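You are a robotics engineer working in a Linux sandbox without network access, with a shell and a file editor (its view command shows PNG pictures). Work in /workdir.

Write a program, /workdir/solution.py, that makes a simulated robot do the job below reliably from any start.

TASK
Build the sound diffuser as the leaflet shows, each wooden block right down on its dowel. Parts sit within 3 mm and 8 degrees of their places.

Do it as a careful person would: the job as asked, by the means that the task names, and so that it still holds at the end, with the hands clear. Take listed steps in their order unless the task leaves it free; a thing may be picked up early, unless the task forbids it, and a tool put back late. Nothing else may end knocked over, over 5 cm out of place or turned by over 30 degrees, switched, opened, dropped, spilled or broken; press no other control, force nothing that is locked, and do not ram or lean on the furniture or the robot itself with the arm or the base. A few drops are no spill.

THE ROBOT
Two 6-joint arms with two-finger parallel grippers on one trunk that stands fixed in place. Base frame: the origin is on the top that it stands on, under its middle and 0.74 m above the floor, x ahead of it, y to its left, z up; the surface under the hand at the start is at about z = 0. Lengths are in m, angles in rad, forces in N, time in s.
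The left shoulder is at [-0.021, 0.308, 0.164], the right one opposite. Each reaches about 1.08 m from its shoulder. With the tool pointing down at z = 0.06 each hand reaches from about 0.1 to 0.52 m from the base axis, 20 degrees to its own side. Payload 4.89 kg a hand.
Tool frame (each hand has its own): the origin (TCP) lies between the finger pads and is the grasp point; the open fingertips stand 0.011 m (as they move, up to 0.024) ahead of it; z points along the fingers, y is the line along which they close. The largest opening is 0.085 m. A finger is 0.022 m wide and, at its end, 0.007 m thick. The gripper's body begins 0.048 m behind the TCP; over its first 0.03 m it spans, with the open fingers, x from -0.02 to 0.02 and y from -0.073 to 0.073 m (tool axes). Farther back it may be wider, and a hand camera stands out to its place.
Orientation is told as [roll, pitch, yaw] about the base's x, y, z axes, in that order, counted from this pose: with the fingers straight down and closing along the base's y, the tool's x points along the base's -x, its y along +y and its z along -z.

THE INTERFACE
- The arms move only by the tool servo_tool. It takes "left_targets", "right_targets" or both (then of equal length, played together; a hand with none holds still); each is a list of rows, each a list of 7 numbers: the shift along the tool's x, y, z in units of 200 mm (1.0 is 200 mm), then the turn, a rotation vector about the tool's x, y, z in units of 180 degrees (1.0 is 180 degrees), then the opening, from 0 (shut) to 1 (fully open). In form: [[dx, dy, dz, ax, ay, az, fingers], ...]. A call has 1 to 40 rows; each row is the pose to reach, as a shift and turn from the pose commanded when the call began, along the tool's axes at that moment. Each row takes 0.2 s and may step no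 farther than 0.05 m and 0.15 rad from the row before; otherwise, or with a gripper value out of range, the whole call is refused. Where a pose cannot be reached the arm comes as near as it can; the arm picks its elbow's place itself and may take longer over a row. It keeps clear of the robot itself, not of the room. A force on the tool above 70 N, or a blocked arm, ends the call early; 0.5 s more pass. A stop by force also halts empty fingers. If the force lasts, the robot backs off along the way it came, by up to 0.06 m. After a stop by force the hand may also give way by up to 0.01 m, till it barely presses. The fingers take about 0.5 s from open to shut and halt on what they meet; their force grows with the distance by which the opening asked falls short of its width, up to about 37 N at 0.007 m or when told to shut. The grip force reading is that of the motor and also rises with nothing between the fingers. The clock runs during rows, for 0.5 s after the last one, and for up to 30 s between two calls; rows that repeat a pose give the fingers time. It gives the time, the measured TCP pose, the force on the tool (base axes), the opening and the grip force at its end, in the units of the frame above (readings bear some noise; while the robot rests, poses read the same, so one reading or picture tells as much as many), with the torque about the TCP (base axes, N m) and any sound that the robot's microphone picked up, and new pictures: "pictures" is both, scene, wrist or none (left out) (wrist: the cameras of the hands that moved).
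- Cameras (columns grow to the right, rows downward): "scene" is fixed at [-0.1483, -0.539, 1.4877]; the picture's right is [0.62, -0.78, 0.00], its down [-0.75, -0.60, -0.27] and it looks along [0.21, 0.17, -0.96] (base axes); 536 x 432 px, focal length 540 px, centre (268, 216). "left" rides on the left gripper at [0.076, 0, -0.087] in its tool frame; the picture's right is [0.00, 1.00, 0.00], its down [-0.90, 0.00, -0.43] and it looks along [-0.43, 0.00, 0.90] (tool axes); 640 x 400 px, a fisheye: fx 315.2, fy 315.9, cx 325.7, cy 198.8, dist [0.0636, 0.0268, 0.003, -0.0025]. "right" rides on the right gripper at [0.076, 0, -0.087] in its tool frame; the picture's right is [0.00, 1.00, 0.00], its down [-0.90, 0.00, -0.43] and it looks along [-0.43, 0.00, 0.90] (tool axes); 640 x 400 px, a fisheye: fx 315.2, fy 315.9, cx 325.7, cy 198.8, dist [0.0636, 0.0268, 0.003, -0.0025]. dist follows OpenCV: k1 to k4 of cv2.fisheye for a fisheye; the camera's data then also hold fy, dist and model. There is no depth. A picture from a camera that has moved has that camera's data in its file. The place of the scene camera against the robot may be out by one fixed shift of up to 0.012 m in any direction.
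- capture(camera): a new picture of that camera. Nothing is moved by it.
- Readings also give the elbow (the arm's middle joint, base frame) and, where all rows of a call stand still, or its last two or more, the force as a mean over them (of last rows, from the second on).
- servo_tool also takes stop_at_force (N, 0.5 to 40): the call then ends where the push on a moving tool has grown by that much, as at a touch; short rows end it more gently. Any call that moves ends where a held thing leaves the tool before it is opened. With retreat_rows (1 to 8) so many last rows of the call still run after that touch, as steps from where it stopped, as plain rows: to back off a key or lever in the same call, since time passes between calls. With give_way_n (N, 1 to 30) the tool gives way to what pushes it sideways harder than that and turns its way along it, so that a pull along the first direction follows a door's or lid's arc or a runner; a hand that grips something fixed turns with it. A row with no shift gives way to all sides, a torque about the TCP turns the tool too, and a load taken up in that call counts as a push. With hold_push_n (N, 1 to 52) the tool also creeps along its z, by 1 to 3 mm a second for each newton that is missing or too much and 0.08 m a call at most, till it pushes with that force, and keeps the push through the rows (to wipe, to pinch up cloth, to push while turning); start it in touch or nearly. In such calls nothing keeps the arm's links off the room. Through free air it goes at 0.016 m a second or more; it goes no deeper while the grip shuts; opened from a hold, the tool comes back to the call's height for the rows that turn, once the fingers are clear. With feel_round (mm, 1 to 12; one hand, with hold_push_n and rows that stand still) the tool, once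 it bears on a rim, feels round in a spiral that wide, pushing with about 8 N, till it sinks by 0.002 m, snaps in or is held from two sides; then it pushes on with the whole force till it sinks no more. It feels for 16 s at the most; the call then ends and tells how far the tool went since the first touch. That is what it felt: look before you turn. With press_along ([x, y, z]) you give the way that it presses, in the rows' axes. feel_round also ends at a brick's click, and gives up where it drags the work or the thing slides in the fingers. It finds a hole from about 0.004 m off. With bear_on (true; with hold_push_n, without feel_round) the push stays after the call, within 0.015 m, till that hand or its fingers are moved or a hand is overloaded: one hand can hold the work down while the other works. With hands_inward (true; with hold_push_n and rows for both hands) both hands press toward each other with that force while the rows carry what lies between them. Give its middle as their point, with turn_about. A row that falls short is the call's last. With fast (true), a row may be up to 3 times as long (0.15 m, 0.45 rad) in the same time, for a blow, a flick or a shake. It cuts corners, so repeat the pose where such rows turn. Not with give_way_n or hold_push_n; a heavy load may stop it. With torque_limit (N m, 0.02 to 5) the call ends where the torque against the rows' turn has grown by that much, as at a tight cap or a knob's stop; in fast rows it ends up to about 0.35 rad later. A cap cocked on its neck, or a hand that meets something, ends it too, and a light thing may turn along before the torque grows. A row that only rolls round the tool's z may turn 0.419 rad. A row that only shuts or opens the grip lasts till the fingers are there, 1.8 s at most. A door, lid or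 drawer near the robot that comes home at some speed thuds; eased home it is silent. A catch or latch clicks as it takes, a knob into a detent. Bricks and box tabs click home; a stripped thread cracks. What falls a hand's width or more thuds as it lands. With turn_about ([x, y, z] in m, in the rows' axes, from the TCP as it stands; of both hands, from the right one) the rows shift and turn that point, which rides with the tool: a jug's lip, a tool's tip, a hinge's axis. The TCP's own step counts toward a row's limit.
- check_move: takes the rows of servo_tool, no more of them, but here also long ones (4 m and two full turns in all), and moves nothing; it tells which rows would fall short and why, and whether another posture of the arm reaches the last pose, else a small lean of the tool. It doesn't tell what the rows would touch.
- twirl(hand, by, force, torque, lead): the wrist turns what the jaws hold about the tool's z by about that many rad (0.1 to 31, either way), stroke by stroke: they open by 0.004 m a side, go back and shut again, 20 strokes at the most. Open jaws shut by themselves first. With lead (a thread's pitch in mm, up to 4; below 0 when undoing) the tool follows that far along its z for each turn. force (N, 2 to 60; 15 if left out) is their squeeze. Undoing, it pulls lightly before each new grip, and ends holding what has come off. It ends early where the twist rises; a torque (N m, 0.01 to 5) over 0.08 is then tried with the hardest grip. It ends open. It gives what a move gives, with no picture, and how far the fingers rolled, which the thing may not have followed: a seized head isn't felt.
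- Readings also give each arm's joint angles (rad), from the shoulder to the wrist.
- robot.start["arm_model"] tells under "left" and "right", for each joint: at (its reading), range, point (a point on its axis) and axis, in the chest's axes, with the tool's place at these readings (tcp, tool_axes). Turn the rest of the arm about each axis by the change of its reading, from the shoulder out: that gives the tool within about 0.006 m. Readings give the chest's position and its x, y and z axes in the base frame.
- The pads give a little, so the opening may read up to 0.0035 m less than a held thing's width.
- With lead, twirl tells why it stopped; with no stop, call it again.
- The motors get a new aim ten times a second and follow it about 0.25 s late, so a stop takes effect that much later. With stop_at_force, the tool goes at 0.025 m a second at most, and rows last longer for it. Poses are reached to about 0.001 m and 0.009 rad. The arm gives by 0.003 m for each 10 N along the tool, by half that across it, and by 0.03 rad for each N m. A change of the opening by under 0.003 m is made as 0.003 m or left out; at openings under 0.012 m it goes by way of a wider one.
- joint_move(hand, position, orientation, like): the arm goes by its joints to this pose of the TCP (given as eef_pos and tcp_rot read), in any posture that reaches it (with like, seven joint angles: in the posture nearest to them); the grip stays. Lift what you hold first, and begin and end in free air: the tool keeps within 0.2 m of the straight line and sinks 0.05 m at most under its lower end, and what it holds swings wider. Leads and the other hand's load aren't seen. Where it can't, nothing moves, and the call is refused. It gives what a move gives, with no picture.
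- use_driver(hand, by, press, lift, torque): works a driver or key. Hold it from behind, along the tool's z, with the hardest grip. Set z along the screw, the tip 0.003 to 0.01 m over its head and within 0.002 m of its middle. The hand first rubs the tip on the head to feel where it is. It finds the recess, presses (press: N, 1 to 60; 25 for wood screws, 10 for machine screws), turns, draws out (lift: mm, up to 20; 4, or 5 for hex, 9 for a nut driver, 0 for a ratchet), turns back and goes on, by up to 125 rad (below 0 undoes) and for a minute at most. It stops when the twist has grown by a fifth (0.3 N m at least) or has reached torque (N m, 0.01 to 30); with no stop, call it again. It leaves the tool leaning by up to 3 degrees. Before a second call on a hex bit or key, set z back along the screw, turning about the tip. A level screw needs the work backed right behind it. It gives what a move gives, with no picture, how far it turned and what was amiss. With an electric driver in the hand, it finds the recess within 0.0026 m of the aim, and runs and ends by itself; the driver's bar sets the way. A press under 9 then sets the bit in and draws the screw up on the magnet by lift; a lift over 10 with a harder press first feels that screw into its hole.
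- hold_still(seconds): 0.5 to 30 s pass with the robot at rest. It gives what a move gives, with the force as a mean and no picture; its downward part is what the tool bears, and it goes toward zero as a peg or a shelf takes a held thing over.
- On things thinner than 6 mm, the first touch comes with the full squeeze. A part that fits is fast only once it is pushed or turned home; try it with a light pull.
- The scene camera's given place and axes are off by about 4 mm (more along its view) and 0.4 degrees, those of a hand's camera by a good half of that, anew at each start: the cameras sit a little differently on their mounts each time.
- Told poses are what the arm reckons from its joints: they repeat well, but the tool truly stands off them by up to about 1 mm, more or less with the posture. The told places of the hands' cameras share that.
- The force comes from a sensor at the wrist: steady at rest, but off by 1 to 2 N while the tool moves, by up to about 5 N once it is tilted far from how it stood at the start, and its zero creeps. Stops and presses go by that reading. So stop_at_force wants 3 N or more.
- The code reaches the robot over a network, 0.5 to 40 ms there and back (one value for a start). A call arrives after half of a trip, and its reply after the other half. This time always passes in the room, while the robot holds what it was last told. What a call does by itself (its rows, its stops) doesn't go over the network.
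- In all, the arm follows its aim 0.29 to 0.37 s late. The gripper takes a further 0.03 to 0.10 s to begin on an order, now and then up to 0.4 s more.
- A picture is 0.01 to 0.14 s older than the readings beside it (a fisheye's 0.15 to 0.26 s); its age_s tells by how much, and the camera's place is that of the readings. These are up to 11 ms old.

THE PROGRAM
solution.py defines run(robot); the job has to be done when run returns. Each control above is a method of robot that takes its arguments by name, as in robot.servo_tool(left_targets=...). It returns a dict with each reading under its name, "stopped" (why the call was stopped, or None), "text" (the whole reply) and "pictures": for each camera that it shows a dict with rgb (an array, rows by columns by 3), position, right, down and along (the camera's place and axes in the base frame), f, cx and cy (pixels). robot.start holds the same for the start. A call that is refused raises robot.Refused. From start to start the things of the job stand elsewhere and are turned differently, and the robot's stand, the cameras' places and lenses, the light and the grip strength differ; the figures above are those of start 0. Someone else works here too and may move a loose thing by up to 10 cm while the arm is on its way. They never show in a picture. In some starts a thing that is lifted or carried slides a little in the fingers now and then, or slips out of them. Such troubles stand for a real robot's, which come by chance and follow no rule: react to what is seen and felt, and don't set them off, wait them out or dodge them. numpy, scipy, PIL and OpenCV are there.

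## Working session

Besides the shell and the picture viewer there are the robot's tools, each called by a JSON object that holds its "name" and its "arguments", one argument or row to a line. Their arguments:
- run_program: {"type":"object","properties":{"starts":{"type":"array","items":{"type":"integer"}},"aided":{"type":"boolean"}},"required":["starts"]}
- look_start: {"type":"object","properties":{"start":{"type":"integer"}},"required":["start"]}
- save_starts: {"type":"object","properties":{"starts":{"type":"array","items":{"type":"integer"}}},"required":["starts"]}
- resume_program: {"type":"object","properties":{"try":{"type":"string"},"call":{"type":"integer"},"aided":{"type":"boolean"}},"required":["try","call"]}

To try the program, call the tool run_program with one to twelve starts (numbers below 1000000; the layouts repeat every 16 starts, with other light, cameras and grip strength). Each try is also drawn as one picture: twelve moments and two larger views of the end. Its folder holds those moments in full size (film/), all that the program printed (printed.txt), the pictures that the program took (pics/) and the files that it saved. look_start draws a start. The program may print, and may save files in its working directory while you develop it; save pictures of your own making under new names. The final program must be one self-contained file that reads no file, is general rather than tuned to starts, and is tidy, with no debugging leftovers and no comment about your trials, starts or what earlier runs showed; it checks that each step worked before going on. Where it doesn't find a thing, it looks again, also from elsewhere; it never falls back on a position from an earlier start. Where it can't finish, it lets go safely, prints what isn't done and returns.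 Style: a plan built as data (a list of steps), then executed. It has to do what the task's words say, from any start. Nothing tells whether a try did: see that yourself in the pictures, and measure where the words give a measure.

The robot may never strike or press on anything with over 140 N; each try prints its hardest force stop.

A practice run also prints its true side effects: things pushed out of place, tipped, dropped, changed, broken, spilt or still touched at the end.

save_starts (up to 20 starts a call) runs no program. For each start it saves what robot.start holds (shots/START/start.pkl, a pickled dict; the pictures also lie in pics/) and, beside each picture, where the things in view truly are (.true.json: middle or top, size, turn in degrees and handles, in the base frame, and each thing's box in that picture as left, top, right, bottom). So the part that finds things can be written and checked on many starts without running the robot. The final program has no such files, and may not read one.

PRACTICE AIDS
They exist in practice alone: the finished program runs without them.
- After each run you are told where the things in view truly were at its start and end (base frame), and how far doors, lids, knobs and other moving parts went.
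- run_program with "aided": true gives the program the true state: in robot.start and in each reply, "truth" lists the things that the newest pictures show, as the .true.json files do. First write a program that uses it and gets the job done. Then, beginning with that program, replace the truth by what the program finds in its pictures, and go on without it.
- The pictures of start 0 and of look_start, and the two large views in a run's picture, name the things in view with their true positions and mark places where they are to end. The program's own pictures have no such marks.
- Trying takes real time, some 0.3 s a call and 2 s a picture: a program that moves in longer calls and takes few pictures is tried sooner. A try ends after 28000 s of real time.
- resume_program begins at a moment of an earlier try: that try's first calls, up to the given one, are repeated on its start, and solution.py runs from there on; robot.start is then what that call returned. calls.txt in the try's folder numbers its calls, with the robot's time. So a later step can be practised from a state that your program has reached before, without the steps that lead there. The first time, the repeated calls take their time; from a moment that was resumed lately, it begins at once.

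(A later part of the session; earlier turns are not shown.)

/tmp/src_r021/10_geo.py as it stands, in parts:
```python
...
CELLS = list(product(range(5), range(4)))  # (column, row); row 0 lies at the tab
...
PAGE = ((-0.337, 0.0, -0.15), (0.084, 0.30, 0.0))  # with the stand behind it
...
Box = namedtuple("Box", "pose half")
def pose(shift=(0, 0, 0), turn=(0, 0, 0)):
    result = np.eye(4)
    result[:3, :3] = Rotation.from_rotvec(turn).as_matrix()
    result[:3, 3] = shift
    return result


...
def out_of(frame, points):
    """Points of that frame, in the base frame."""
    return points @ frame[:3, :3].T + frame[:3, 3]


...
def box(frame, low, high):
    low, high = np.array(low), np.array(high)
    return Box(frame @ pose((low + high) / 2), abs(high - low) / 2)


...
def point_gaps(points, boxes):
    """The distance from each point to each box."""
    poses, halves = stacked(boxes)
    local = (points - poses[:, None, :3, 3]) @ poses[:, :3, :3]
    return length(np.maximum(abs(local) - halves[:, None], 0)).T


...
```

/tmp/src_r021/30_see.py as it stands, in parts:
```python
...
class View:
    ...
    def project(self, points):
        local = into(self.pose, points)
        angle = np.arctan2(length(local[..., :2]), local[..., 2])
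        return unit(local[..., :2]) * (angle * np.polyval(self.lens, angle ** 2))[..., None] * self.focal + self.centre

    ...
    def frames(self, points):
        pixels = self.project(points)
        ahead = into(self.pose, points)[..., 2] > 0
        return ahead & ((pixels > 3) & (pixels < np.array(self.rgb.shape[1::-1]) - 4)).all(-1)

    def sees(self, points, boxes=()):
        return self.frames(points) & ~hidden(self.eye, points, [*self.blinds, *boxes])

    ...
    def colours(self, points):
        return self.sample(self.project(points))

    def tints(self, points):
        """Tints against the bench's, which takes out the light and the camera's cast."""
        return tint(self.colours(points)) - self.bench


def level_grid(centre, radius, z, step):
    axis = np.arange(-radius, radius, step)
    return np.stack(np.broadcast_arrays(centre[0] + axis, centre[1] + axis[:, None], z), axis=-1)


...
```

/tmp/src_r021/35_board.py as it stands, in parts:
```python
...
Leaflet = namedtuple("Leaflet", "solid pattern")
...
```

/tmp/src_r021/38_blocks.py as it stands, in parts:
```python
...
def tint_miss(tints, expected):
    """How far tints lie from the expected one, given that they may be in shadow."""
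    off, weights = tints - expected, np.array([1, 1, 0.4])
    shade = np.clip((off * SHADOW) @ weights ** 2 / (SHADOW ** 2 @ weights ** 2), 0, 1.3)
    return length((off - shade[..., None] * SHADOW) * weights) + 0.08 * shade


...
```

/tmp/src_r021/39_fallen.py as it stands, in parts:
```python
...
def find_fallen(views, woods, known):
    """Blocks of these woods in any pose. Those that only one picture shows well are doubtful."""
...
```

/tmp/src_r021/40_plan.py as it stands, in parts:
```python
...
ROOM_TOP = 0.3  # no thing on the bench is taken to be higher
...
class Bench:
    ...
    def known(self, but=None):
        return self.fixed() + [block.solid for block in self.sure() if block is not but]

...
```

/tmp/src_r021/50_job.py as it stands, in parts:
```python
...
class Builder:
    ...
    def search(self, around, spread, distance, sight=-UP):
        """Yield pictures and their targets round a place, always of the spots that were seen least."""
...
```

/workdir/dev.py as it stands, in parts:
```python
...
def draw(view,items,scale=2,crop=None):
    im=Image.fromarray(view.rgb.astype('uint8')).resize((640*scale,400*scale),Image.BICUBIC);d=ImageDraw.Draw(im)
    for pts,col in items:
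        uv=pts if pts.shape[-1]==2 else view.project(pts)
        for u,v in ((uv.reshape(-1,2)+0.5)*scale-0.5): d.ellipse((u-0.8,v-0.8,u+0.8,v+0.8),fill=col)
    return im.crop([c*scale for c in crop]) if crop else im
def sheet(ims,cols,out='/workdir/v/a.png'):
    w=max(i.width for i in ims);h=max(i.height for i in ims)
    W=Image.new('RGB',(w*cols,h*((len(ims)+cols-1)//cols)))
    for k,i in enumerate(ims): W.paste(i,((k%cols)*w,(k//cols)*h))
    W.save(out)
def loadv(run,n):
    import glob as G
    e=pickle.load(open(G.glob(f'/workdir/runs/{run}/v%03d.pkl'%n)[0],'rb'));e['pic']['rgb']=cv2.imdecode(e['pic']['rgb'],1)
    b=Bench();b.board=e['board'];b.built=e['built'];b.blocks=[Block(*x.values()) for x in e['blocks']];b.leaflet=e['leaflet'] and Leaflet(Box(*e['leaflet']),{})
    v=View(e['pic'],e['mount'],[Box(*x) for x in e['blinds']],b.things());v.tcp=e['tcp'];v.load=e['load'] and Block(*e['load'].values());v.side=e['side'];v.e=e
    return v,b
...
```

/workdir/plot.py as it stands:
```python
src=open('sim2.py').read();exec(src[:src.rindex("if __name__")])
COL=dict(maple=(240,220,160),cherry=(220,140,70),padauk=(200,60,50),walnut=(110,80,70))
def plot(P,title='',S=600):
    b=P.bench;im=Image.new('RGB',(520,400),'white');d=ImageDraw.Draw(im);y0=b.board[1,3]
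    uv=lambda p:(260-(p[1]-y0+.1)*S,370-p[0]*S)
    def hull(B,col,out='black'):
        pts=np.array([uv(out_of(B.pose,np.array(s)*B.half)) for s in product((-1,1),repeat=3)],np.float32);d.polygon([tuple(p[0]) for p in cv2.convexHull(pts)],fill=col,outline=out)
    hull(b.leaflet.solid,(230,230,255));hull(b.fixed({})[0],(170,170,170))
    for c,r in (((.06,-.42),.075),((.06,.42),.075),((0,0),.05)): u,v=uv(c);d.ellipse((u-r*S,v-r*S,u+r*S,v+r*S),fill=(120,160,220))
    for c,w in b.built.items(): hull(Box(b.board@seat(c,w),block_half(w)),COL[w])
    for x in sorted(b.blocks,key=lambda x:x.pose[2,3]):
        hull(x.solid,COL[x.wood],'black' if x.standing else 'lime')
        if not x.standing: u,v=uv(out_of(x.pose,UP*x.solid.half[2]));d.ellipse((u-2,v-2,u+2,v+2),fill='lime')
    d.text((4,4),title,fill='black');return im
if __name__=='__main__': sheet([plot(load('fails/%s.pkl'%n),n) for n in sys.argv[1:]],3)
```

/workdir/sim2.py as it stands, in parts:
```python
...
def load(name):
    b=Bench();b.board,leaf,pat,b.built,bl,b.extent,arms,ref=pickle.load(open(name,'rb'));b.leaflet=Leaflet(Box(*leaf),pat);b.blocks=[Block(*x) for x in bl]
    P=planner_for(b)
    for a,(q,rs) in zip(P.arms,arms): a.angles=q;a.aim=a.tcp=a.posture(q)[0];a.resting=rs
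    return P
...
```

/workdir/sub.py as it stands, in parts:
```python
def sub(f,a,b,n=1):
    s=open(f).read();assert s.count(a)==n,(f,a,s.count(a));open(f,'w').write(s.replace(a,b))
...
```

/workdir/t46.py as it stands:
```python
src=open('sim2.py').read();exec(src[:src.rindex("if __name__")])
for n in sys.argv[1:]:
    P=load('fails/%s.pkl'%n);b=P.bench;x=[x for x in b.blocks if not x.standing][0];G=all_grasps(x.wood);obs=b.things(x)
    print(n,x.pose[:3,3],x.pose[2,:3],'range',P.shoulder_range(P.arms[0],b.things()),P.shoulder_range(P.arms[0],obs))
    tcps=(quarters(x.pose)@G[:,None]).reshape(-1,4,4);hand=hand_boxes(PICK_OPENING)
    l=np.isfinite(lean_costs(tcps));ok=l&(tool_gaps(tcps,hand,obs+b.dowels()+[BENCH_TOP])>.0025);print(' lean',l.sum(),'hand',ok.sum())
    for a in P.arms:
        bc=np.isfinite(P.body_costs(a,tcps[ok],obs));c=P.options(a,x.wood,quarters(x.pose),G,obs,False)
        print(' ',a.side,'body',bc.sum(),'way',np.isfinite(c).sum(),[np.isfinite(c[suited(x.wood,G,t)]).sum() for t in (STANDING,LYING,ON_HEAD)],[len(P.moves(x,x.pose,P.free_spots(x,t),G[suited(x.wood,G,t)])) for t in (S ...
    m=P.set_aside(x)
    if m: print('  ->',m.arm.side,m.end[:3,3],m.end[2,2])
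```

View /workdir/v/a.png

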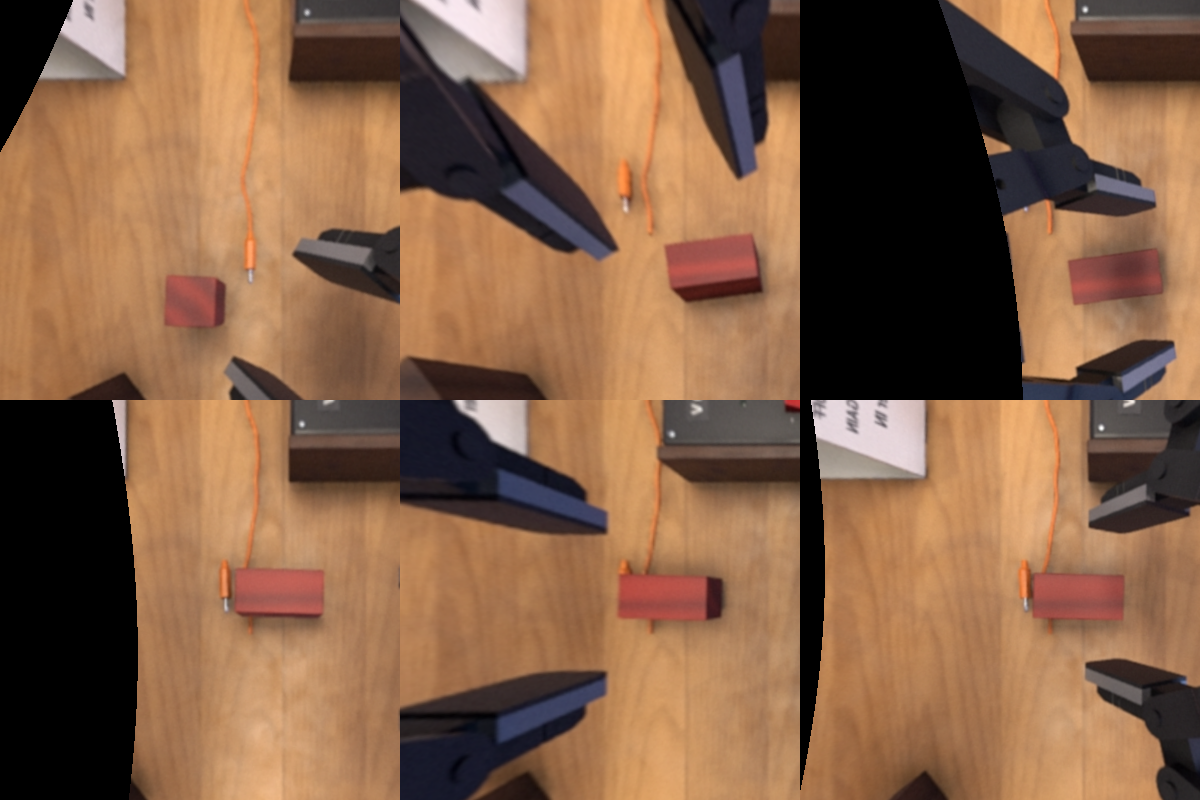

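```bash
cd /workdir; cat > t50.py <<'E'
import re,glob,numpy as np,pickle
rows=[]
for f in sorted(glob.glob('runs/0[12][0-9]_start*/log.txt')):
    run=f.split('/')[1]
    if run[:3] not in('015','018','020','021'): continue
    L=open(f).read().split('\n')
    try: w=pickle.load(open(f.replace('log.txt','world.pkl'),'rb'))
    except: continue
    ys=[p[1,3] for _,p in w[3]]
    for i,l in enumerate(L):
        if ' LOST ' in l:
            wood=l.split()[2];p=np.array(re.findall(r'-?\d+\.\d+',l[l.index('('):]),float)[:3]
            ph='rise' if any('! rise' in x for x in L[i-4:i]) else 'travel' if any('! travel' in x for x in L[i-4:i]) else 'other'
            row=[re.search(r'row (\d+)',x) for x in L[i-6:i] if 'held thing' in x];row=row[-1].group(1) if row and row[-1] else '?'
            land=None
            for m in L[i+1:]:
                if ' LOST ' in m or 'planned' in m: break
                for g in re.finditer(r"(\w)(~?) \((\S+) (\S+) (\S+) z(\S+)\)",m if (' fallen' in m or ' new' in m or ' hole' in m) else ''):
                    q=np.array(g.groups()[2:5],float)
                    if g.group(1)==wood[0] and (g.group(2) or min(np.hypot(*(q[:2]-x[:2,3])) for _,x in w[3])>.008 and land is None): land=(q,g.group(2),float(g.group(6)))
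            rows.append((run,wood,ph,row,p,land,min(ys),max(ys)))
for run,wood,ph,row,p,land,lo,hi in rows:
    print(run[:3],run[9:],wood[0],ph[0],row,'z%.2f'%p[2],'-' if not land else 'd%.2f x%.2f out%.2f %s'%(np.hypot(*(land[0][:2]-p[:2])),land[0][0],max(lo-land[0][1],land[0][1]-hi),'' if not land[1] else 'z%.1f'%land[2]),end=' | ')
for ph in('rise','travel','other'):
    d=[np.hypot(*(r[5][0][:2]-r[4][:2])) for r in rows if r[2]==ph and r[5]]
    if d: print('\n',ph,len(d),np.percentile(d,[25,50,75,90,100]).round(3))
E
python3 t50.py
```

```text
015 32 m t 19 z0.19 d0.06 x0.14 out-0.14 z-1.0 | 015 32 p t 4 z0.24 d0.16 x0.18 out-0.14 z0.0 | 018 42 p t 5 z0.23 d0.08 x0.32 out-0.11  | 018 43 w r 4 z0.24 d0.09 x0.29 out-0.14 z-0.0 | 018 43 w r 4 z0.24 - | 018 43 w r 4 z0.25 d0.09 x0.22 out-0.29 z-0.0 | 018 46 m t 15 z0.19 d0.09 x0.30 out-0.30  | 018 46 w r 4 z0.24 d0.09 x0.31 out-0.19 z0.0 | 018 46 w r 4 z0.25 - | 020 49 m r 4 z0.17 d0.07 x0.37 out0.02 z0.0 | 020 52 c r 4 z0.20 d0.08 x0.06 out-0.25 z0.0 | 020 53 m r 4 z0.17 d0.02 x0.19 out-0.10  | 020 53 m o 4 z0.12 d0.02 x0.24 out-0.37 z0.9 | 020 53 m r 4 z0.18 d0.44 x0.24 out-0.37 z0.9 | 020 54 m t 17 z0.19 d0.23 x0.32 out-0.32 z-0.0 | 020 54 w r 4 z0.24 - | 020 55 p t 8 z0.23 d0.01 x0.33 out-0.24  | 020 56 m t 10 z0.19 d0.08 x0.29 out-0.34 z1.0 | 020 57 c r 4 z0.20 d0.09 x0.23 out-0.09  | 020 57 p r 4 z0.22 d0.04 x0.33 out-0.30 z0.7 | 020 57 p t 9 z0.24 d0.14 x0.34 out-0.24 z0.0 | 020 57 w r 4 z0.24 d0.10 x0.44 out-0.19 z0.0 | 020 57 w r 4 z0.25 d0.10 x0.27 out-0.13 z-0.0 | 020 57 w r 4 z0.25 d0.07 x0.31 out-0.17 z-0.0 | 020 61 p r 4 z0.23 d0.13 x0.16 out-0.29 z-0.0 | 020 61 p r 4 z0.22 d0.09 x0.39 out-0.00 z-0.0 | 020 61 p t 17 z0.18 d0.14 x0.09 out-0.06 z-0.0 | 020 61 w r 4 z0.25 d0.09 x0.32 out-0.16 z0.0 | 020 61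 w r 4 z0.18 d0.03 x0.39 out-0.22 z-0.0 | 020 61 w t 16 z0.22 d0.15 x0.41 out-0.03 z-0.0 | 021 66 p o 5 z0.12 d0.00 x0.42 out-0.40  | 021 66 p r 4 z0.23 d0.08 x0.32 out-0.07 z-0.0 | 021 66 p r 4 z0.18 d0.04 x0.29 out-0.09 z-0.0 | 021 66 w r 4 z0.24 - | 021 67 p r 4 z0.23 d0.02 x0.36 out-0.00  | 021 67 p r 4 z0.23 d0.12 x0.48 out0.03 z-0.0 | 021 67 p r 4 z0.18 d0.10 x0.44 out0.11 z-0.0 | 021 67 w t 20 z0.30 d0.19 x0.31 out-0.10  | 021 69 c r 4 z0.20 d0.08 x0.01 out-0.09 z0.0 | 021 69 c t 8 z0.21 d0.07 x0.17 out-0.11  | 021 69 c t 23 z0.21 d0.15 x0.35 out-0.27 z-0.0 | 021 69 w t 28 z0.26 d0.04 x0.37 out-0.08  | 021 69 w t 9 z0.25 d0.09 x0.21 out-0.19 z0.0 | 021 74 m r 4 z0.18 d0.04 x0.26 out-0.05  | 021 74 m r 4 z0.18 d0.06 x0.21 out0.03 z0.0 | 021 74 w r 4 z0.25 - | 021 76 m t 4 z0.20 d0.08 x0.19 out-0.38 z-0.0 | 021 76 m o 3 z0.15 d0.02 x0.23 out-0.01 z-1.0 | 021 76 m r 4 z0.19 d0.09 x0.18 out0.06  | 021 76 m t 10 z0.19 d0.10 x0.18 out0.06  | 021 76 w r 4 z0.25 d0.08 x0.37 out-0.22 z0.0 | 021 76 w o 4 z0.13 d0.63 x0.37 out-0.22 z0.0 | 021 79 m t 18 z0.18 d0.04 x0.18 out-0.06  | 021 79 c t 24 z0.23 d0.11 x0.42 out-0.31  | 021 79 c r 4 z0.20 d0.12 x-0.02 out-0.18 z-0.0 | 021 79 p r 4 z0.21 d0.07 x0.22 out-0.04 z0.0 | 021 79 p t 9 z0.26 d0.21 x0.22 out0.21 z-0.0 | 
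 rise 28 [0.064 0.085 0.095 0.119 0.442]

 travel 20 [0.074 0.098 0.151 0.189 0.234]

 other 4 [0.013 0.018 0.171 0.445 0.627]
```

```bash
cd /workdir; cat src/10_geo.py | sed -n 14,182p
```

```text
from scipy.optimize import least_squares
from scipy.spatial.transform import Rotation

# ------------------------------------------------------------------ the kit

SIDE = 0.040
EASING = 0.0013  # the radius of a block's edges
HEIGHT = {"maple": 0.030, "cherry": 0.055, "padauk": 0.080, "walnut": 0.105}  # in the leaflet's order

# The board's frame: under the middle of the dowels, with the tab toward -y.
PITCH = 0.042
CELLS = list(product(range(5), range(4)))  # (column, row); row 0 lies at the tab
FLOOR = 0.018
DOWEL_TOP = 0.032
CHAMFER = (0.0014, 0.0017)  # wide, high
DOWEL_RADIUS = 0.005
RIM = np.array([0.1135, 0.0925, 0.025])  # half length, half width, top
TAB = np.array([0.08, 0.1085, 0.02])  # half length, outer edge, top

# The leaflet's frame: on the bench under its view from above, x to the reader's right.
PAGE = ((-0.337, 0.0, -0.15), (0.084, 0.30, 0.0))  # with the stand behind it
PAGE_LEAN = 0.525
PRINT_HEIGHT = 0.072  # of the printed board's middle, along the page
PRINT_SCALE = 0.514


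class Trouble(Exception):
    """Something did not go as planned."""


def first(things):
    """The first of these that is something, or None."""
    return next(filter(None, things), None)


# ------------------------------------------------------------------ geometry

UP = np.array([0.0, 0.0, 1.0])
CORNERS = np.array([[1, 1, 1], [-1, 1, 1], [-1, -1, 1], [1, -1, 1]])
FINGERS_DOWN = np.diag([-1.0, 1.0, -1.0, 1.0])
Box = namedtuple("Box", "pose half")


def pose(shift=(0, 0, 0), turn=(0, 0, 0)):
    result = np.eye(4)
    result[:3, :3] = Rotation.from_rotvec(turn).as_matrix()
    result[:3, 3] = shift
    return result


def on_table(x, y, yaw, z=0.0):
    return pose((x, y, z), (0, 0, yaw))


def raised(frame, by):
    return pose((0, 0, by)) @ frame


def tool_pose(position, yaw, tilt=0.0):
    """Fingers down, then leant by tilt toward the camera's side."""
    return pose(position, (0, 0, yaw)) @ FINGERS_DOWN @ pose(turn=(0, tilt, 0))


def into(frame, points):
    """Points of the base frame, in that frame."""
    return (points - frame[:3, 3]) @ frame[:3, :3]


def out_of(frame, points):
    """Points of that frame, in the base frame."""
    return points @ frame[:3, :3].T + frame[:3, 3]


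def difference(start, end):
    """The shift and the turn from one pose to another, in the first one's axes."""
    step = np.linalg.inv(start) @ end
    return step[:3, 3], Rotation.from_matrix(step[:3, :3]).as_rotvec()


def yaw_of(frame):
    return np.arctan2(frame[1, 0], frame[0, 0])


def length(vectors):
    return np.linalg.norm(vectors, axis=-1)


def unit(vectors):
    return vectors / np.maximum(length(vectors), 1e-9)[..., None]


def apart(a, b):
    """The level distance between two poses."""
    return length(a[:2, 3] - b[:2, 3])


def box(frame, low, high):
    low, high = np.array(low), np.array(high)
    return Box(frame @ pose((low + high) / 2), abs(high - low) / 2)


def rod_box(start, end, radius):
    """The box round a rod with rounded ends."""
    along = unit(end - start)
    across = unit(np.cross(along, np.eye(3)[np.argmin(abs(along))]))
    frame = pose((start + end) / 2)
    frame[:3, :3] = np.column_stack([across, np.cross(along, across), along])
    return Box(frame, np.array([0, 0, length(end - start) / 2]) + 0.9 * radius)


def moved(frame, boxes):
    return [Box(frame @ b.pose, b.half) for b in boxes]


def grown(boxes, by):
    return [Box(b.pose, b.half + by) for b in boxes]


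def stacked(boxes):
    return np.array([b.pose for b in boxes]).reshape(-1, 4, 4), np.array([b.half for b in boxes]).reshape(-1, 3)


def box_gaps(poses, halves, others):
    """The gap (up to 0.05 m) from each box to the nearest of the others, by separating axes."""
    gaps = np.full(len(poses), 0.05)
    other_poses, other_halves = stacked(others)
    near = point_gaps(poses[:, :3, 3], others) < length(halves)[:, None] + 0.05
    i, j = np.nonzero(near)
    a, b = poses[i, :3, :3].transpose(0, 2, 1), other_poses[j, :3, :3].transpose(0, 2, 1)
    axes = np.concatenate([a, b, unit(np.cross(a[:, :, None], b[:, None]).reshape(-1, 9, 3))], axis=1)
    span = abs(np.einsum("nak,nk->na", axes, poses[i, :3, 3] - other_poses[j, :3, 3]))
    for sides, half in ((a, halves[i]), (b, other_halves[j])):
        span -= np.einsum("nas,ns->na", abs(axes @ sides.transpose(0, 2, 1)), half)
    np.minimum.at(gaps, i, np.where(length(axes) > 0.5, span, -1).max(axis=1))
    return gaps


def point_gaps(points, boxes):
    """The distance from each point to each box."""
    poses, halves = stacked(boxes)
    local = (points - poses[:, None, :3, 3]) @ poses[:, :3, :3]
    return length(np.maximum(abs(local) - halves[:, None], 0)).T


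def rod_gaps(points, rods):
    """The distance from each point to the nearest rod, given as (start, end, radius)."""
    gaps = []
    for start, end, radius in rods:
        axis, offset = (end - start)[..., None, :], points - start[..., None, :]
        along = np.clip((offset * axis).sum(-1) / (axis * axis).sum(-1), 0, 1)
        gaps.append(length(offset - along[..., None] * axis) - radius)
    return np.min(gaps, axis=0)


def ray_depths(eye, rays, boxes):
    """How many times each ray fits between the eye and the first box that it meets."""
    poses, halves = stacked(boxes)
    start = (eye - poses[:, None, :3, 3]) @ poses[:, :3, :3]
    way = rays.reshape(-1, 3) @ poses[:, :3, :3] + 1e-12
    a, b = (-halves[:, None] - start) / way, (halves[:, None] - start) / way
    enter, leave = np.minimum(a, b).max(-1), np.maximum(a, b).min(-1)
    return np.where((enter < leave) & (enter > 0), enter, np.inf).min(0, initial=np.inf).reshape(rays.shape[:-1])


def hidden(eye, points, boxes):
    """Tell for each point whether a box stands between it and the eye."""
    return ray_depths(eye, points - eye, boxes) < 1
```

```bash
cd /workdir; cat > t51.py <<'E'
exec(open('/workdir/dev.py').read())
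ims=[]
def edges(b):
    c=np.array(list(product((-1,1),repeat=3)))*b.half;out=[]
    for i in range(8):
        for j in range(i):
            if (c[i]!=c[j]).sum()==1: out.append(np.linspace(c[i],c[j],60))
    p=out_of(b.pose,np.concatenate(out));return p[p[:,2]>-0.001]
for n in (128,134):
    v,b=loadv('021_start67',n);s=b.leaflet.solid
    page=s.pose@pose(-np.mean(PAGE,axis=0))
    items=[(edges(box(page,(-.337,0,-.004),(.084,.3,0))),'yellow'),(edges(box(page,(-.337+.06,0,-.15),(.084-.06,.3,0))),'cyan')]
    u,w=v.project(np.array([[.55,-.33,.05]]))[0].round().astype(int)
    ims.append(draw(v,items,2,(u-170,w-130,u+170,w+130)))
sheet(ims,2)
E
python3 t51.py
```

```text
(no output)
```

View /workdir/v/a.png

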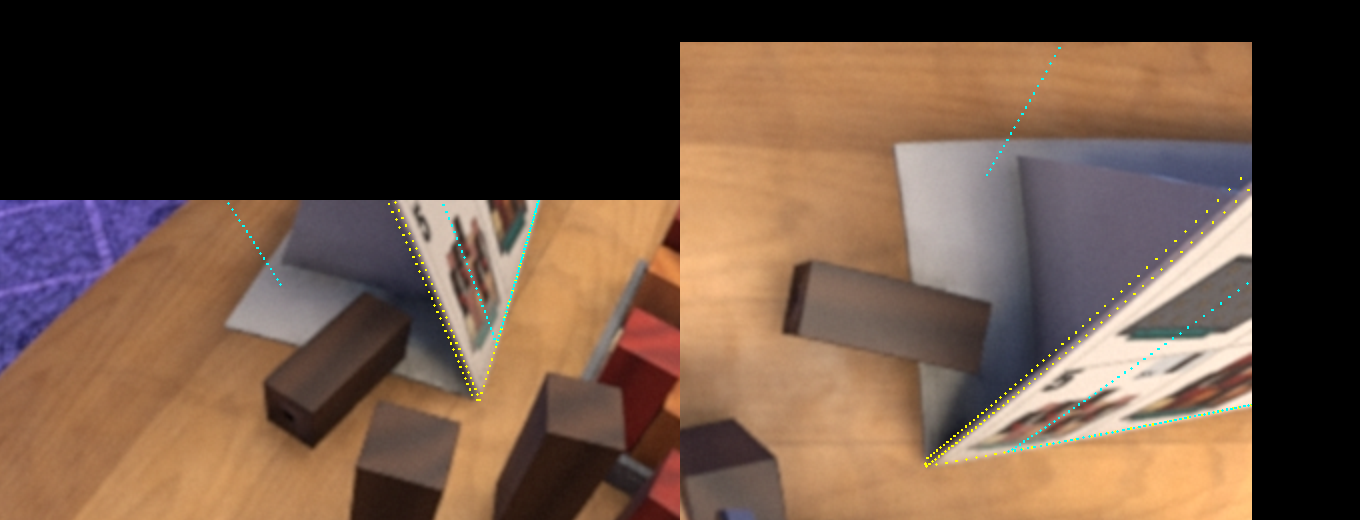

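```bash
cd /workdir; sed -n 1,75p src/30_see.py; grep -n "leaflet\|Leaflet" src/*.py dev.py sim2.py plot.py t46.py t21.py | grep -v "pattern\[" | cut -c1-170
```

```text
# ------------------------------------------------------------------ pictures

BENCH_MIDDLE = 0.27  # ahead of the robot
HUE_WEIGHTS = np.array([[1 / 3, 1, 0], [1 / 3, -1, 1], [1 / 3, 0, -1]], np.float32)
Fit = namedtuple("Fit", "pose support points pixels normals")


class View:
    """A picture from a hand's fisheye camera, with the boxes of the robot that block its sight."""

    def __init__(self, picture, mount, blinds, things):
        axes = np.column_stack([picture["right"], picture["down"], picture["along"]])
        self.told = pose(picture["position"], Rotation.from_matrix(axes).as_rotvec())
        self.pose = self.told @ mount
        self.focal = np.array([picture["f"], picture["fy"]])
        self.centre = np.array([picture["cx"], picture["cy"]])
        self.lens = np.append(picture["dist"][::-1], 1)
        self.rgb = np.asarray(picture["rgb"], np.float32)
        self.blinds = blinds
        bench = level_grid((BENCH_MIDDLE, self.eye[1]), 0.4, 0.0, 0.015)[:, 13:-13].reshape(-1, 3)
        shown = self.sees(bench, things)
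        self.bench = np.median(tint(self.colours(bench[shown] if shown.any() else bench)), axis=0)

    @property
    def eye(self):
        return self.pose[:3, 3]

    def project(self, points):
        local = into(self.pose, points)
        angle = np.arctan2(length(local[..., :2]), local[..., 2])
        return unit(local[..., :2]) * (angle * np.polyval(self.lens, angle ** 2))[..., None] * self.focal + self.centre

    def rays(self, pixels):
        plane = (pixels - self.centre) / self.focal
        angle = length(plane)
        for _ in range(10):
            angle = length(plane) / np.polyval(self.lens, angle ** 2)
        return np.append(unit(plane) * np.sin(angle)[..., None], np.cos(angle)[..., None], axis=-1) @ self.pose[:3, :3].T

    def on_level(self, pixels, z):
        """Where the rays through these pixels meet a level plane."""
        rays = self.rays(pixels)
        return self.eye + rays * (z - self.eye[2]) / np.minimum(rays[..., 2:], -0.05)

    def frames(self, points):
        pixels = self.project(points)
        ahead = into(self.pose, points)[..., 2] > 0
        return ahead & ((pixels > 3) & (pixels < np.array(self.rgb.shape[1::-1]) - 4)).all(-1)

    def sees(self, points, boxes=()):
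        return self.frames(points) & ~hidden(self.eye, points, [*self.blinds, *boxes])

    def sample(self, pixels):
        grid = pixels.reshape(len(pixels), -1, 2).astype(np.float32)
        colours = cv2.remap(self.rgb, grid, None, cv2.INTER_LINEAR, borderMode=cv2.BORDER_REPLICATE)
        return colours.reshape(pixels.shape[:-1] + (3,))

    def colours(self, points):
        return self.sample(self.project(points))

    def tints(self, points):
        """Tints against the bench's, which takes out the light and the camera's cast."""
        return tint(self.colours(points)) - self.bench


def level_grid(centre, radius, z, step):
    axis = np.arange(-radius, radius, step)
    return np.stack(np.broadcast_arrays(centre[0] + axis, centre[1] + axis[:, None], z), axis=-1)


def tint(colours):
    """Red against green, green against blue, and brightness, as logarithms."""
    red, green, blue = np.moveaxis(np.log(colours + 4), -1, 0)
    return np.stack([red - green, green - blue, np.log(colours.mean(-1) + 4)], axis=-1)

src/10_geo.py:1:"""Build the sound diffuser: twenty wooden blocks, each on its dowel, as the leaflet shows.
src/10_geo.py:3:The hands' cameras find the board, read the leaflet's view from above and find the blocks.
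src/10_geo.py:4:The plan is a list of steps, wood by wood in the leaflet's order; each step is seen to have
src/10_geo.py:21:HEIGHT = {"maple": 0.030, "cherry": 0.055, "padauk": 0.080, "walnut": 0.105}  # in the leaflet's order
src/10_geo.py:33:# The leaflet's frame: on the bench under its view from above, x to the reader's right.
src/35_board.py:83:# ------------------------------------------------------------------ the leaflet
src/35_board.py:87:Leaflet = namedtuple("Leaflet", "solid pattern")
src/35_board.py:90:def find_leaflet(view, others):
src/35_board.py:91:    """Find the leaflet by its view from above and read the wood of each cell, if the picture shows it."""
src/35_board.py:115:            return Leaflet(box(fit.pose @ page, *PAGE), dict(zip(CELLS, woods)))
src/40_plan.py:14:    """The board, the leaflet and the blocks, as last seen."""
src/40_plan.py:17:        self.board = self.leaflet = None
src/40_plan.py:25:            + ([self.leaflet.solid] if self.leaflet else [])
src/40_plan.py:47:        return self.beside(0.2, ROOM_TOP) + ([] if self.leaflet else [slab(ROOM_TOP, near=0.42)])
src/40_plan.py:356:        return first(self.set_aside(block, lambda spot: handy(block, spot, bench.leaflet.pattern))
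src/40_plan.py:408:        by_then = {cell: wood for cell, wood in self.bench.leaflet.pattern.items() if HEIGHT[wood] <= HEIGHT[block.wood]}
src/50_job.py:198:    def read_leaflet(self):
src/50_job.py:200:            self.bench.leaflet = find_leaflet(view, [])
src/50_job.py:201:            if self.bench.leaflet:
src/50_job.py:203:        raise Trouble("the leaflet could not be read")
src/50_job.py:435:    """Wood by wood, as the leaflet orders."""
src/50_job.py:436:    woods = sorted(builder.bench.leaflet.pattern.values(), key=list(HEIGHT).index)
src/50_job.py:457:              ("read the leaflet", builder.read_leaflet),
src/dbg.py:27:    pickle.dump(dict(pic=pic,mount=arm.mount,blinds=[tuple(x) for x in v.blinds[:len(v.blinds)-bool(arm.load)]],tcp=arm.tcp,side=arm.side,width=arm.width,bo
src/dbg.py:34:for n in 'pick drag lift_hands find_board read_leaflet withdraw travel rise put_down free_hand insert'.split(): wrap(Builder,n)
src/dbg.py:60:    if not a: pickle.dump((b.board,tuple(b.leaflet.solid),b.leaflet.pattern,[(x.wood,x.pose) for x in b.sure()]),open('world.pkl','wb'))
src/e7.py:7:    for f in (b.lift_hands,b.find_board,b.calibrate_nearer_camera,b.read_leaflet,b.find_blocks): f()
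dev.py:38:    b=Bench();b.board=e['board'];b.built=e['built'];b.blocks=[Block(*x.values()) for x in e['blocks']];b.leaflet=e['leaflet'] and Leaflet(Box(*e['leaflet']),{})
dev.py:61:    w=pickle.load(open(f'runs/{run}/world.pkl','rb'));b.leaflet=Leaflet(Box(*w[1]),w[2]);b.extent=[p[:2,3] for _,p in w[3]]
sim2.py:29:    bench=Bench();bench.board=board;bench.leaflet=Leaflet(Box(*leaf),pattern);bench.blocks=[Block(w,p@pose((*r.normal(size=2)*.001,0),(0,0,r.normal()*.02))) fo
sim2.py:33:    b=P.bench;pickle.dump((b.board,tuple(b.leaflet.solid),b.leaflet.pattern,b.built,[(x.wood,x.pose) for x in b.blocks],b.extent,[(a.angles,a.resting) for a in
sim2.py:35:    b=Bench();b.board,leaf,pat,b.built,bl,b.extent,arms,ref=pickle.load(open(name,'rb'));b.leaflet=Leaflet(Box(*leaf),pat);b.blocks=[Block(*x) for x in bl]
plot.py:8:    hull(b.leaflet.solid,(230,230,255));hull(b.fixed({})[0],(170,170,170))
```

```bash
cd /workdir; cat sub.py; python3 - <<'E'
from sub import *
sub('src/10_geo.py','PAGE = ((-0.337, 0.0, -0.15), (0.084, 0.30, 0.0))  # with the stand behind it\n','PAGE = ((-0.337, 0.0, -0.004), (0.084, 0.30, 0.0))\nSTAND = ((-0.262, 0.0, -0.15), (0.009, 0.30, 0.0))  # behind the page\n')
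sub('src/35_board.py','"solid pattern"','"solids pattern"')
sub('src/35_board.py','Leaflet(box(fit.pose @ page, *PAGE), dict(zip(CELLS, woods)))','Leaflet([box(fit.pose @ page, *part) for part in (PAGE, STAND)], dict(zip(CELLS, woods)))')
sub('src/40_plan.py','([self.leaflet.solid] if self.leaflet else [])','(self.leaflet.solids if self.leaflet else [])')
import re
for f in ('src/dbg.py','sim2.py','plot.py'):
    s=open(f).read();s=re.sub(r'leaflet\.solid\b','leaflet.solids[1]',s);s=s.replace('Leaflet(Box(*leaf),','mkleaf(leaf,');open(f,'w').write(s)
s=open('dev.py').read().replace("Leaflet(Box(*e['leaflet']),","mkleaf(e['leaflet'],").replace("Leaflet(Box(*w[1]),","mkleaf(w[1],")
s+="def mkleaf(t,pat): return Leaflet([box(t[0]@pose(-np.mean(STAND,axis=0)),*p) for p in (PAGE,STAND)],pat)\n"
open('dev.py','w').write(s)
E
cat > t52.py <<'E'
exec(open('/workdir/dev.py').read())
vs=[loadv('021_start67',n) for n in range(127,136)]
for k in range(1,8):
    b=vs[k][1];t=time.time()
    print(k,[(x.wood,x.pose[:3,3].round(3),round(x.pose[2,2],2),round(x.merit,2),x.doubtful) for x in find_fallen([v for v,_ in vs[max(0,k-5):k]],['walnut'],b.known())],round(time.time()-t))
E
python3 t52.py
```

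```text
def sub(f,a,b,n=1):
    s=open(f).read();assert s.count(a)==n,(f,a,s.count(a));open(f,'w').write(s.replace(a,b))
def between(f,a,b,new):
    s=open(f).read();assert s.count(a)==1,(a,s.count(a));i=s.index(a);j=s.index(b,i);open(f,'w').write(s[:i]+new+s[j:])
1 [] 3
2 [('walnut', array([ 0.515, -0.265,  0.02 ]), np.float64(-0.0), np.float64(0.75), np.False_)] 4
3 [('walnut', array([ 0.516, -0.265,  0.02 ]), np.float64(-0.0), np.float64(0.8), np.False_)] 5
4 [('walnut', array([ 0.517, -0.263,  0.02 ]), np.float64(-0.0), np.float64(0.88), np.False_)] 7
5 [('walnut', array([ 0.517, -0.263,  0.02 ]), np.float64(-0.0), np.float64(0.88), np.False_)] 8
6 [('walnut', array([ 0.517, -0.263,  0.02 ]), np.float64(-0.0), np.float64(0.88), np.False_)] 9
7 [('walnut', array([ 0.517, -0.263,  0.02 ]), np.float64(-0.0), np.float64(0.92), np.False_)] 9
```

```bash
cd /workdir; cat > t53.py <<'E'
exec(open('/workdir/dev.py').read())
def carve(views,centre,known,thr=.15):
    step=.01
    points=np.array([level_grid(centre,.22,z,step) for z in np.arange(0.004,ROOM_TOP,step)])
    free=np.zeros(points.shape[:-1],bool)
    for v in views:
        free|=v.sees(points)&(tint_miss(v.tints(points),0)<thr)
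    return np.cumprod(~free,axis=0).sum(0)*step
ims=[]
for run,ns,c in (('021_start79',range(144,148),(.224,.161)),('021_start67',range(89,95),(.44,-.983)),('021_start67',range(80,87),(.48,-.904))):
    vs=[loadv(run,n) for n in ns];b=vs[-1][1];vs=[v for v,_ in vs]
    t=time.time();h=carve(vs,c,b.known());print(time.time()-t)
    pts=level_grid(c,.22,0.005,0.001);v=vs[1];ims.append(Image.fromarray(np.clip(v.colours(pts)*v.frames(pts)[...,None],0,255).astype('uint8')))
    ims.append(Image.fromarray(cv2.applyColorMap(np.clip(h/.3*255,0,255).astype('uint8'),cv2.COLORMAP_JET)[...,::-1]).resize((440,440),0))
sheet(ims[::2]+ims[1::2],3)
E
python3 t53.py
```

```text
1.0237817764282227
1.4972741603851318
1.701582908630371
```

View /workdir/v/a.png

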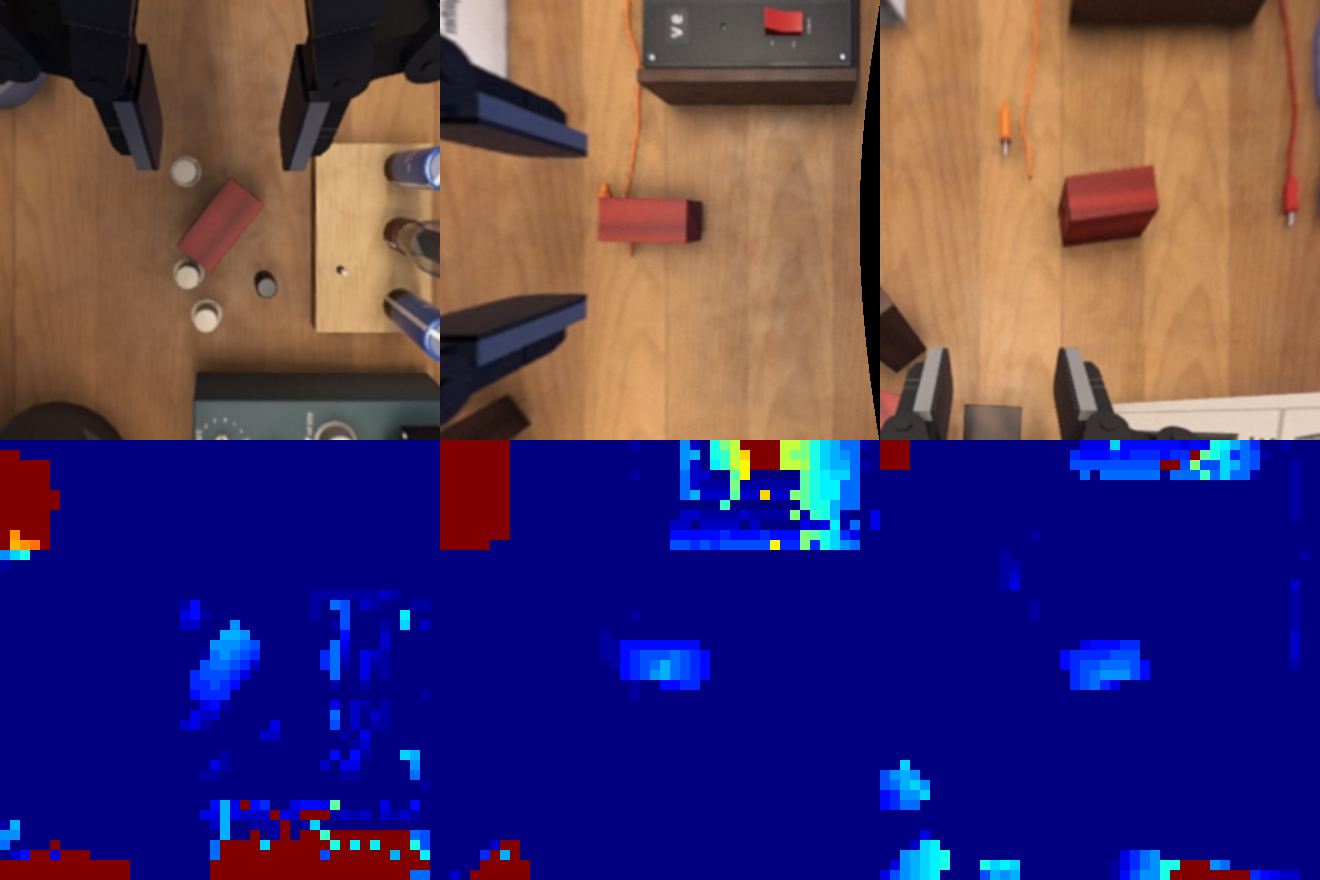

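```bash
cd /workdir; python3 - <<'E'
from sub import *
f='src/39_fallen.py'
s=open(f).read().rstrip('\n')+'''


def find_clutter(views, centre, known):
    """Posts that fill whatever else stands near this place: the space through which no picture shows the bench."""
    step, count = 0.01, 3
    points = np.array([level_grid(centre, 0.1795, z, step) for z in np.arange(0.005, ROOM_TOP, step)])
    clear = np.any([view.sees(points) & (tint_miss(view.tints(points), 0) < 0.1) for view in views], axis=0)
    clear |= point_gaps(points[1].reshape(-1, 3), known).min(axis=1).reshape(clear.shape[1:]) < 0.015
    tops = ndimage.maximum_filter(step * np.cumprod(~clear, axis=0).sum(axis=0), count)
    return [box(pose(point), step * count / 2 * np.array([-1, -1, 0]), (step * count / 2, step * count / 2, top))
            for point, top in zip(points[0, 1::count, 1::count].reshape(-1, 3), tops[1::count, 1::count].ravel()) if top > 0.035]

'''
open(f,'w').write(s)
E
cat > t53.py <<'E'
exec(open('/workdir/dev.py').read())
ims=[]
for run,ns,c in (('021_start79',range(144,148),(.224,.161)),('021_start67',range(89,95),(.44,-.983)),('021_start67',range(80,87),(.48,-.904))):
    vs=[loadv(run,n) for n in ns];b=vs[-1][1];vs=[v for v,_ in vs]
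    t=time.time();bx=find_clutter(vs,c,b.known());print(time.time()-t,len(bx))
    pts=level_grid(c,.22,0.005,0.001);v=vs[1];im=Image.fromarray(np.clip(v.colours(pts)*v.frames(pts)[...,None],0,255).astype('uint8'));d=ImageDraw.Draw(im)
    for x in bx:
        u,w=(x.pose[:2,3]-c+.22)*1e3;d.rectangle((u-15,w-15,u+15,w+15),outline='cyan');d.text((u-8,w-5),'%d'%round(x.half[2]*200),fill='yellow')
    ims.append(im)
sheet(ims,3)
E
python3 t53.py
```

```text
0.7117700576782227 36
0.9320778846740723 21
1.180588960647583 1
```

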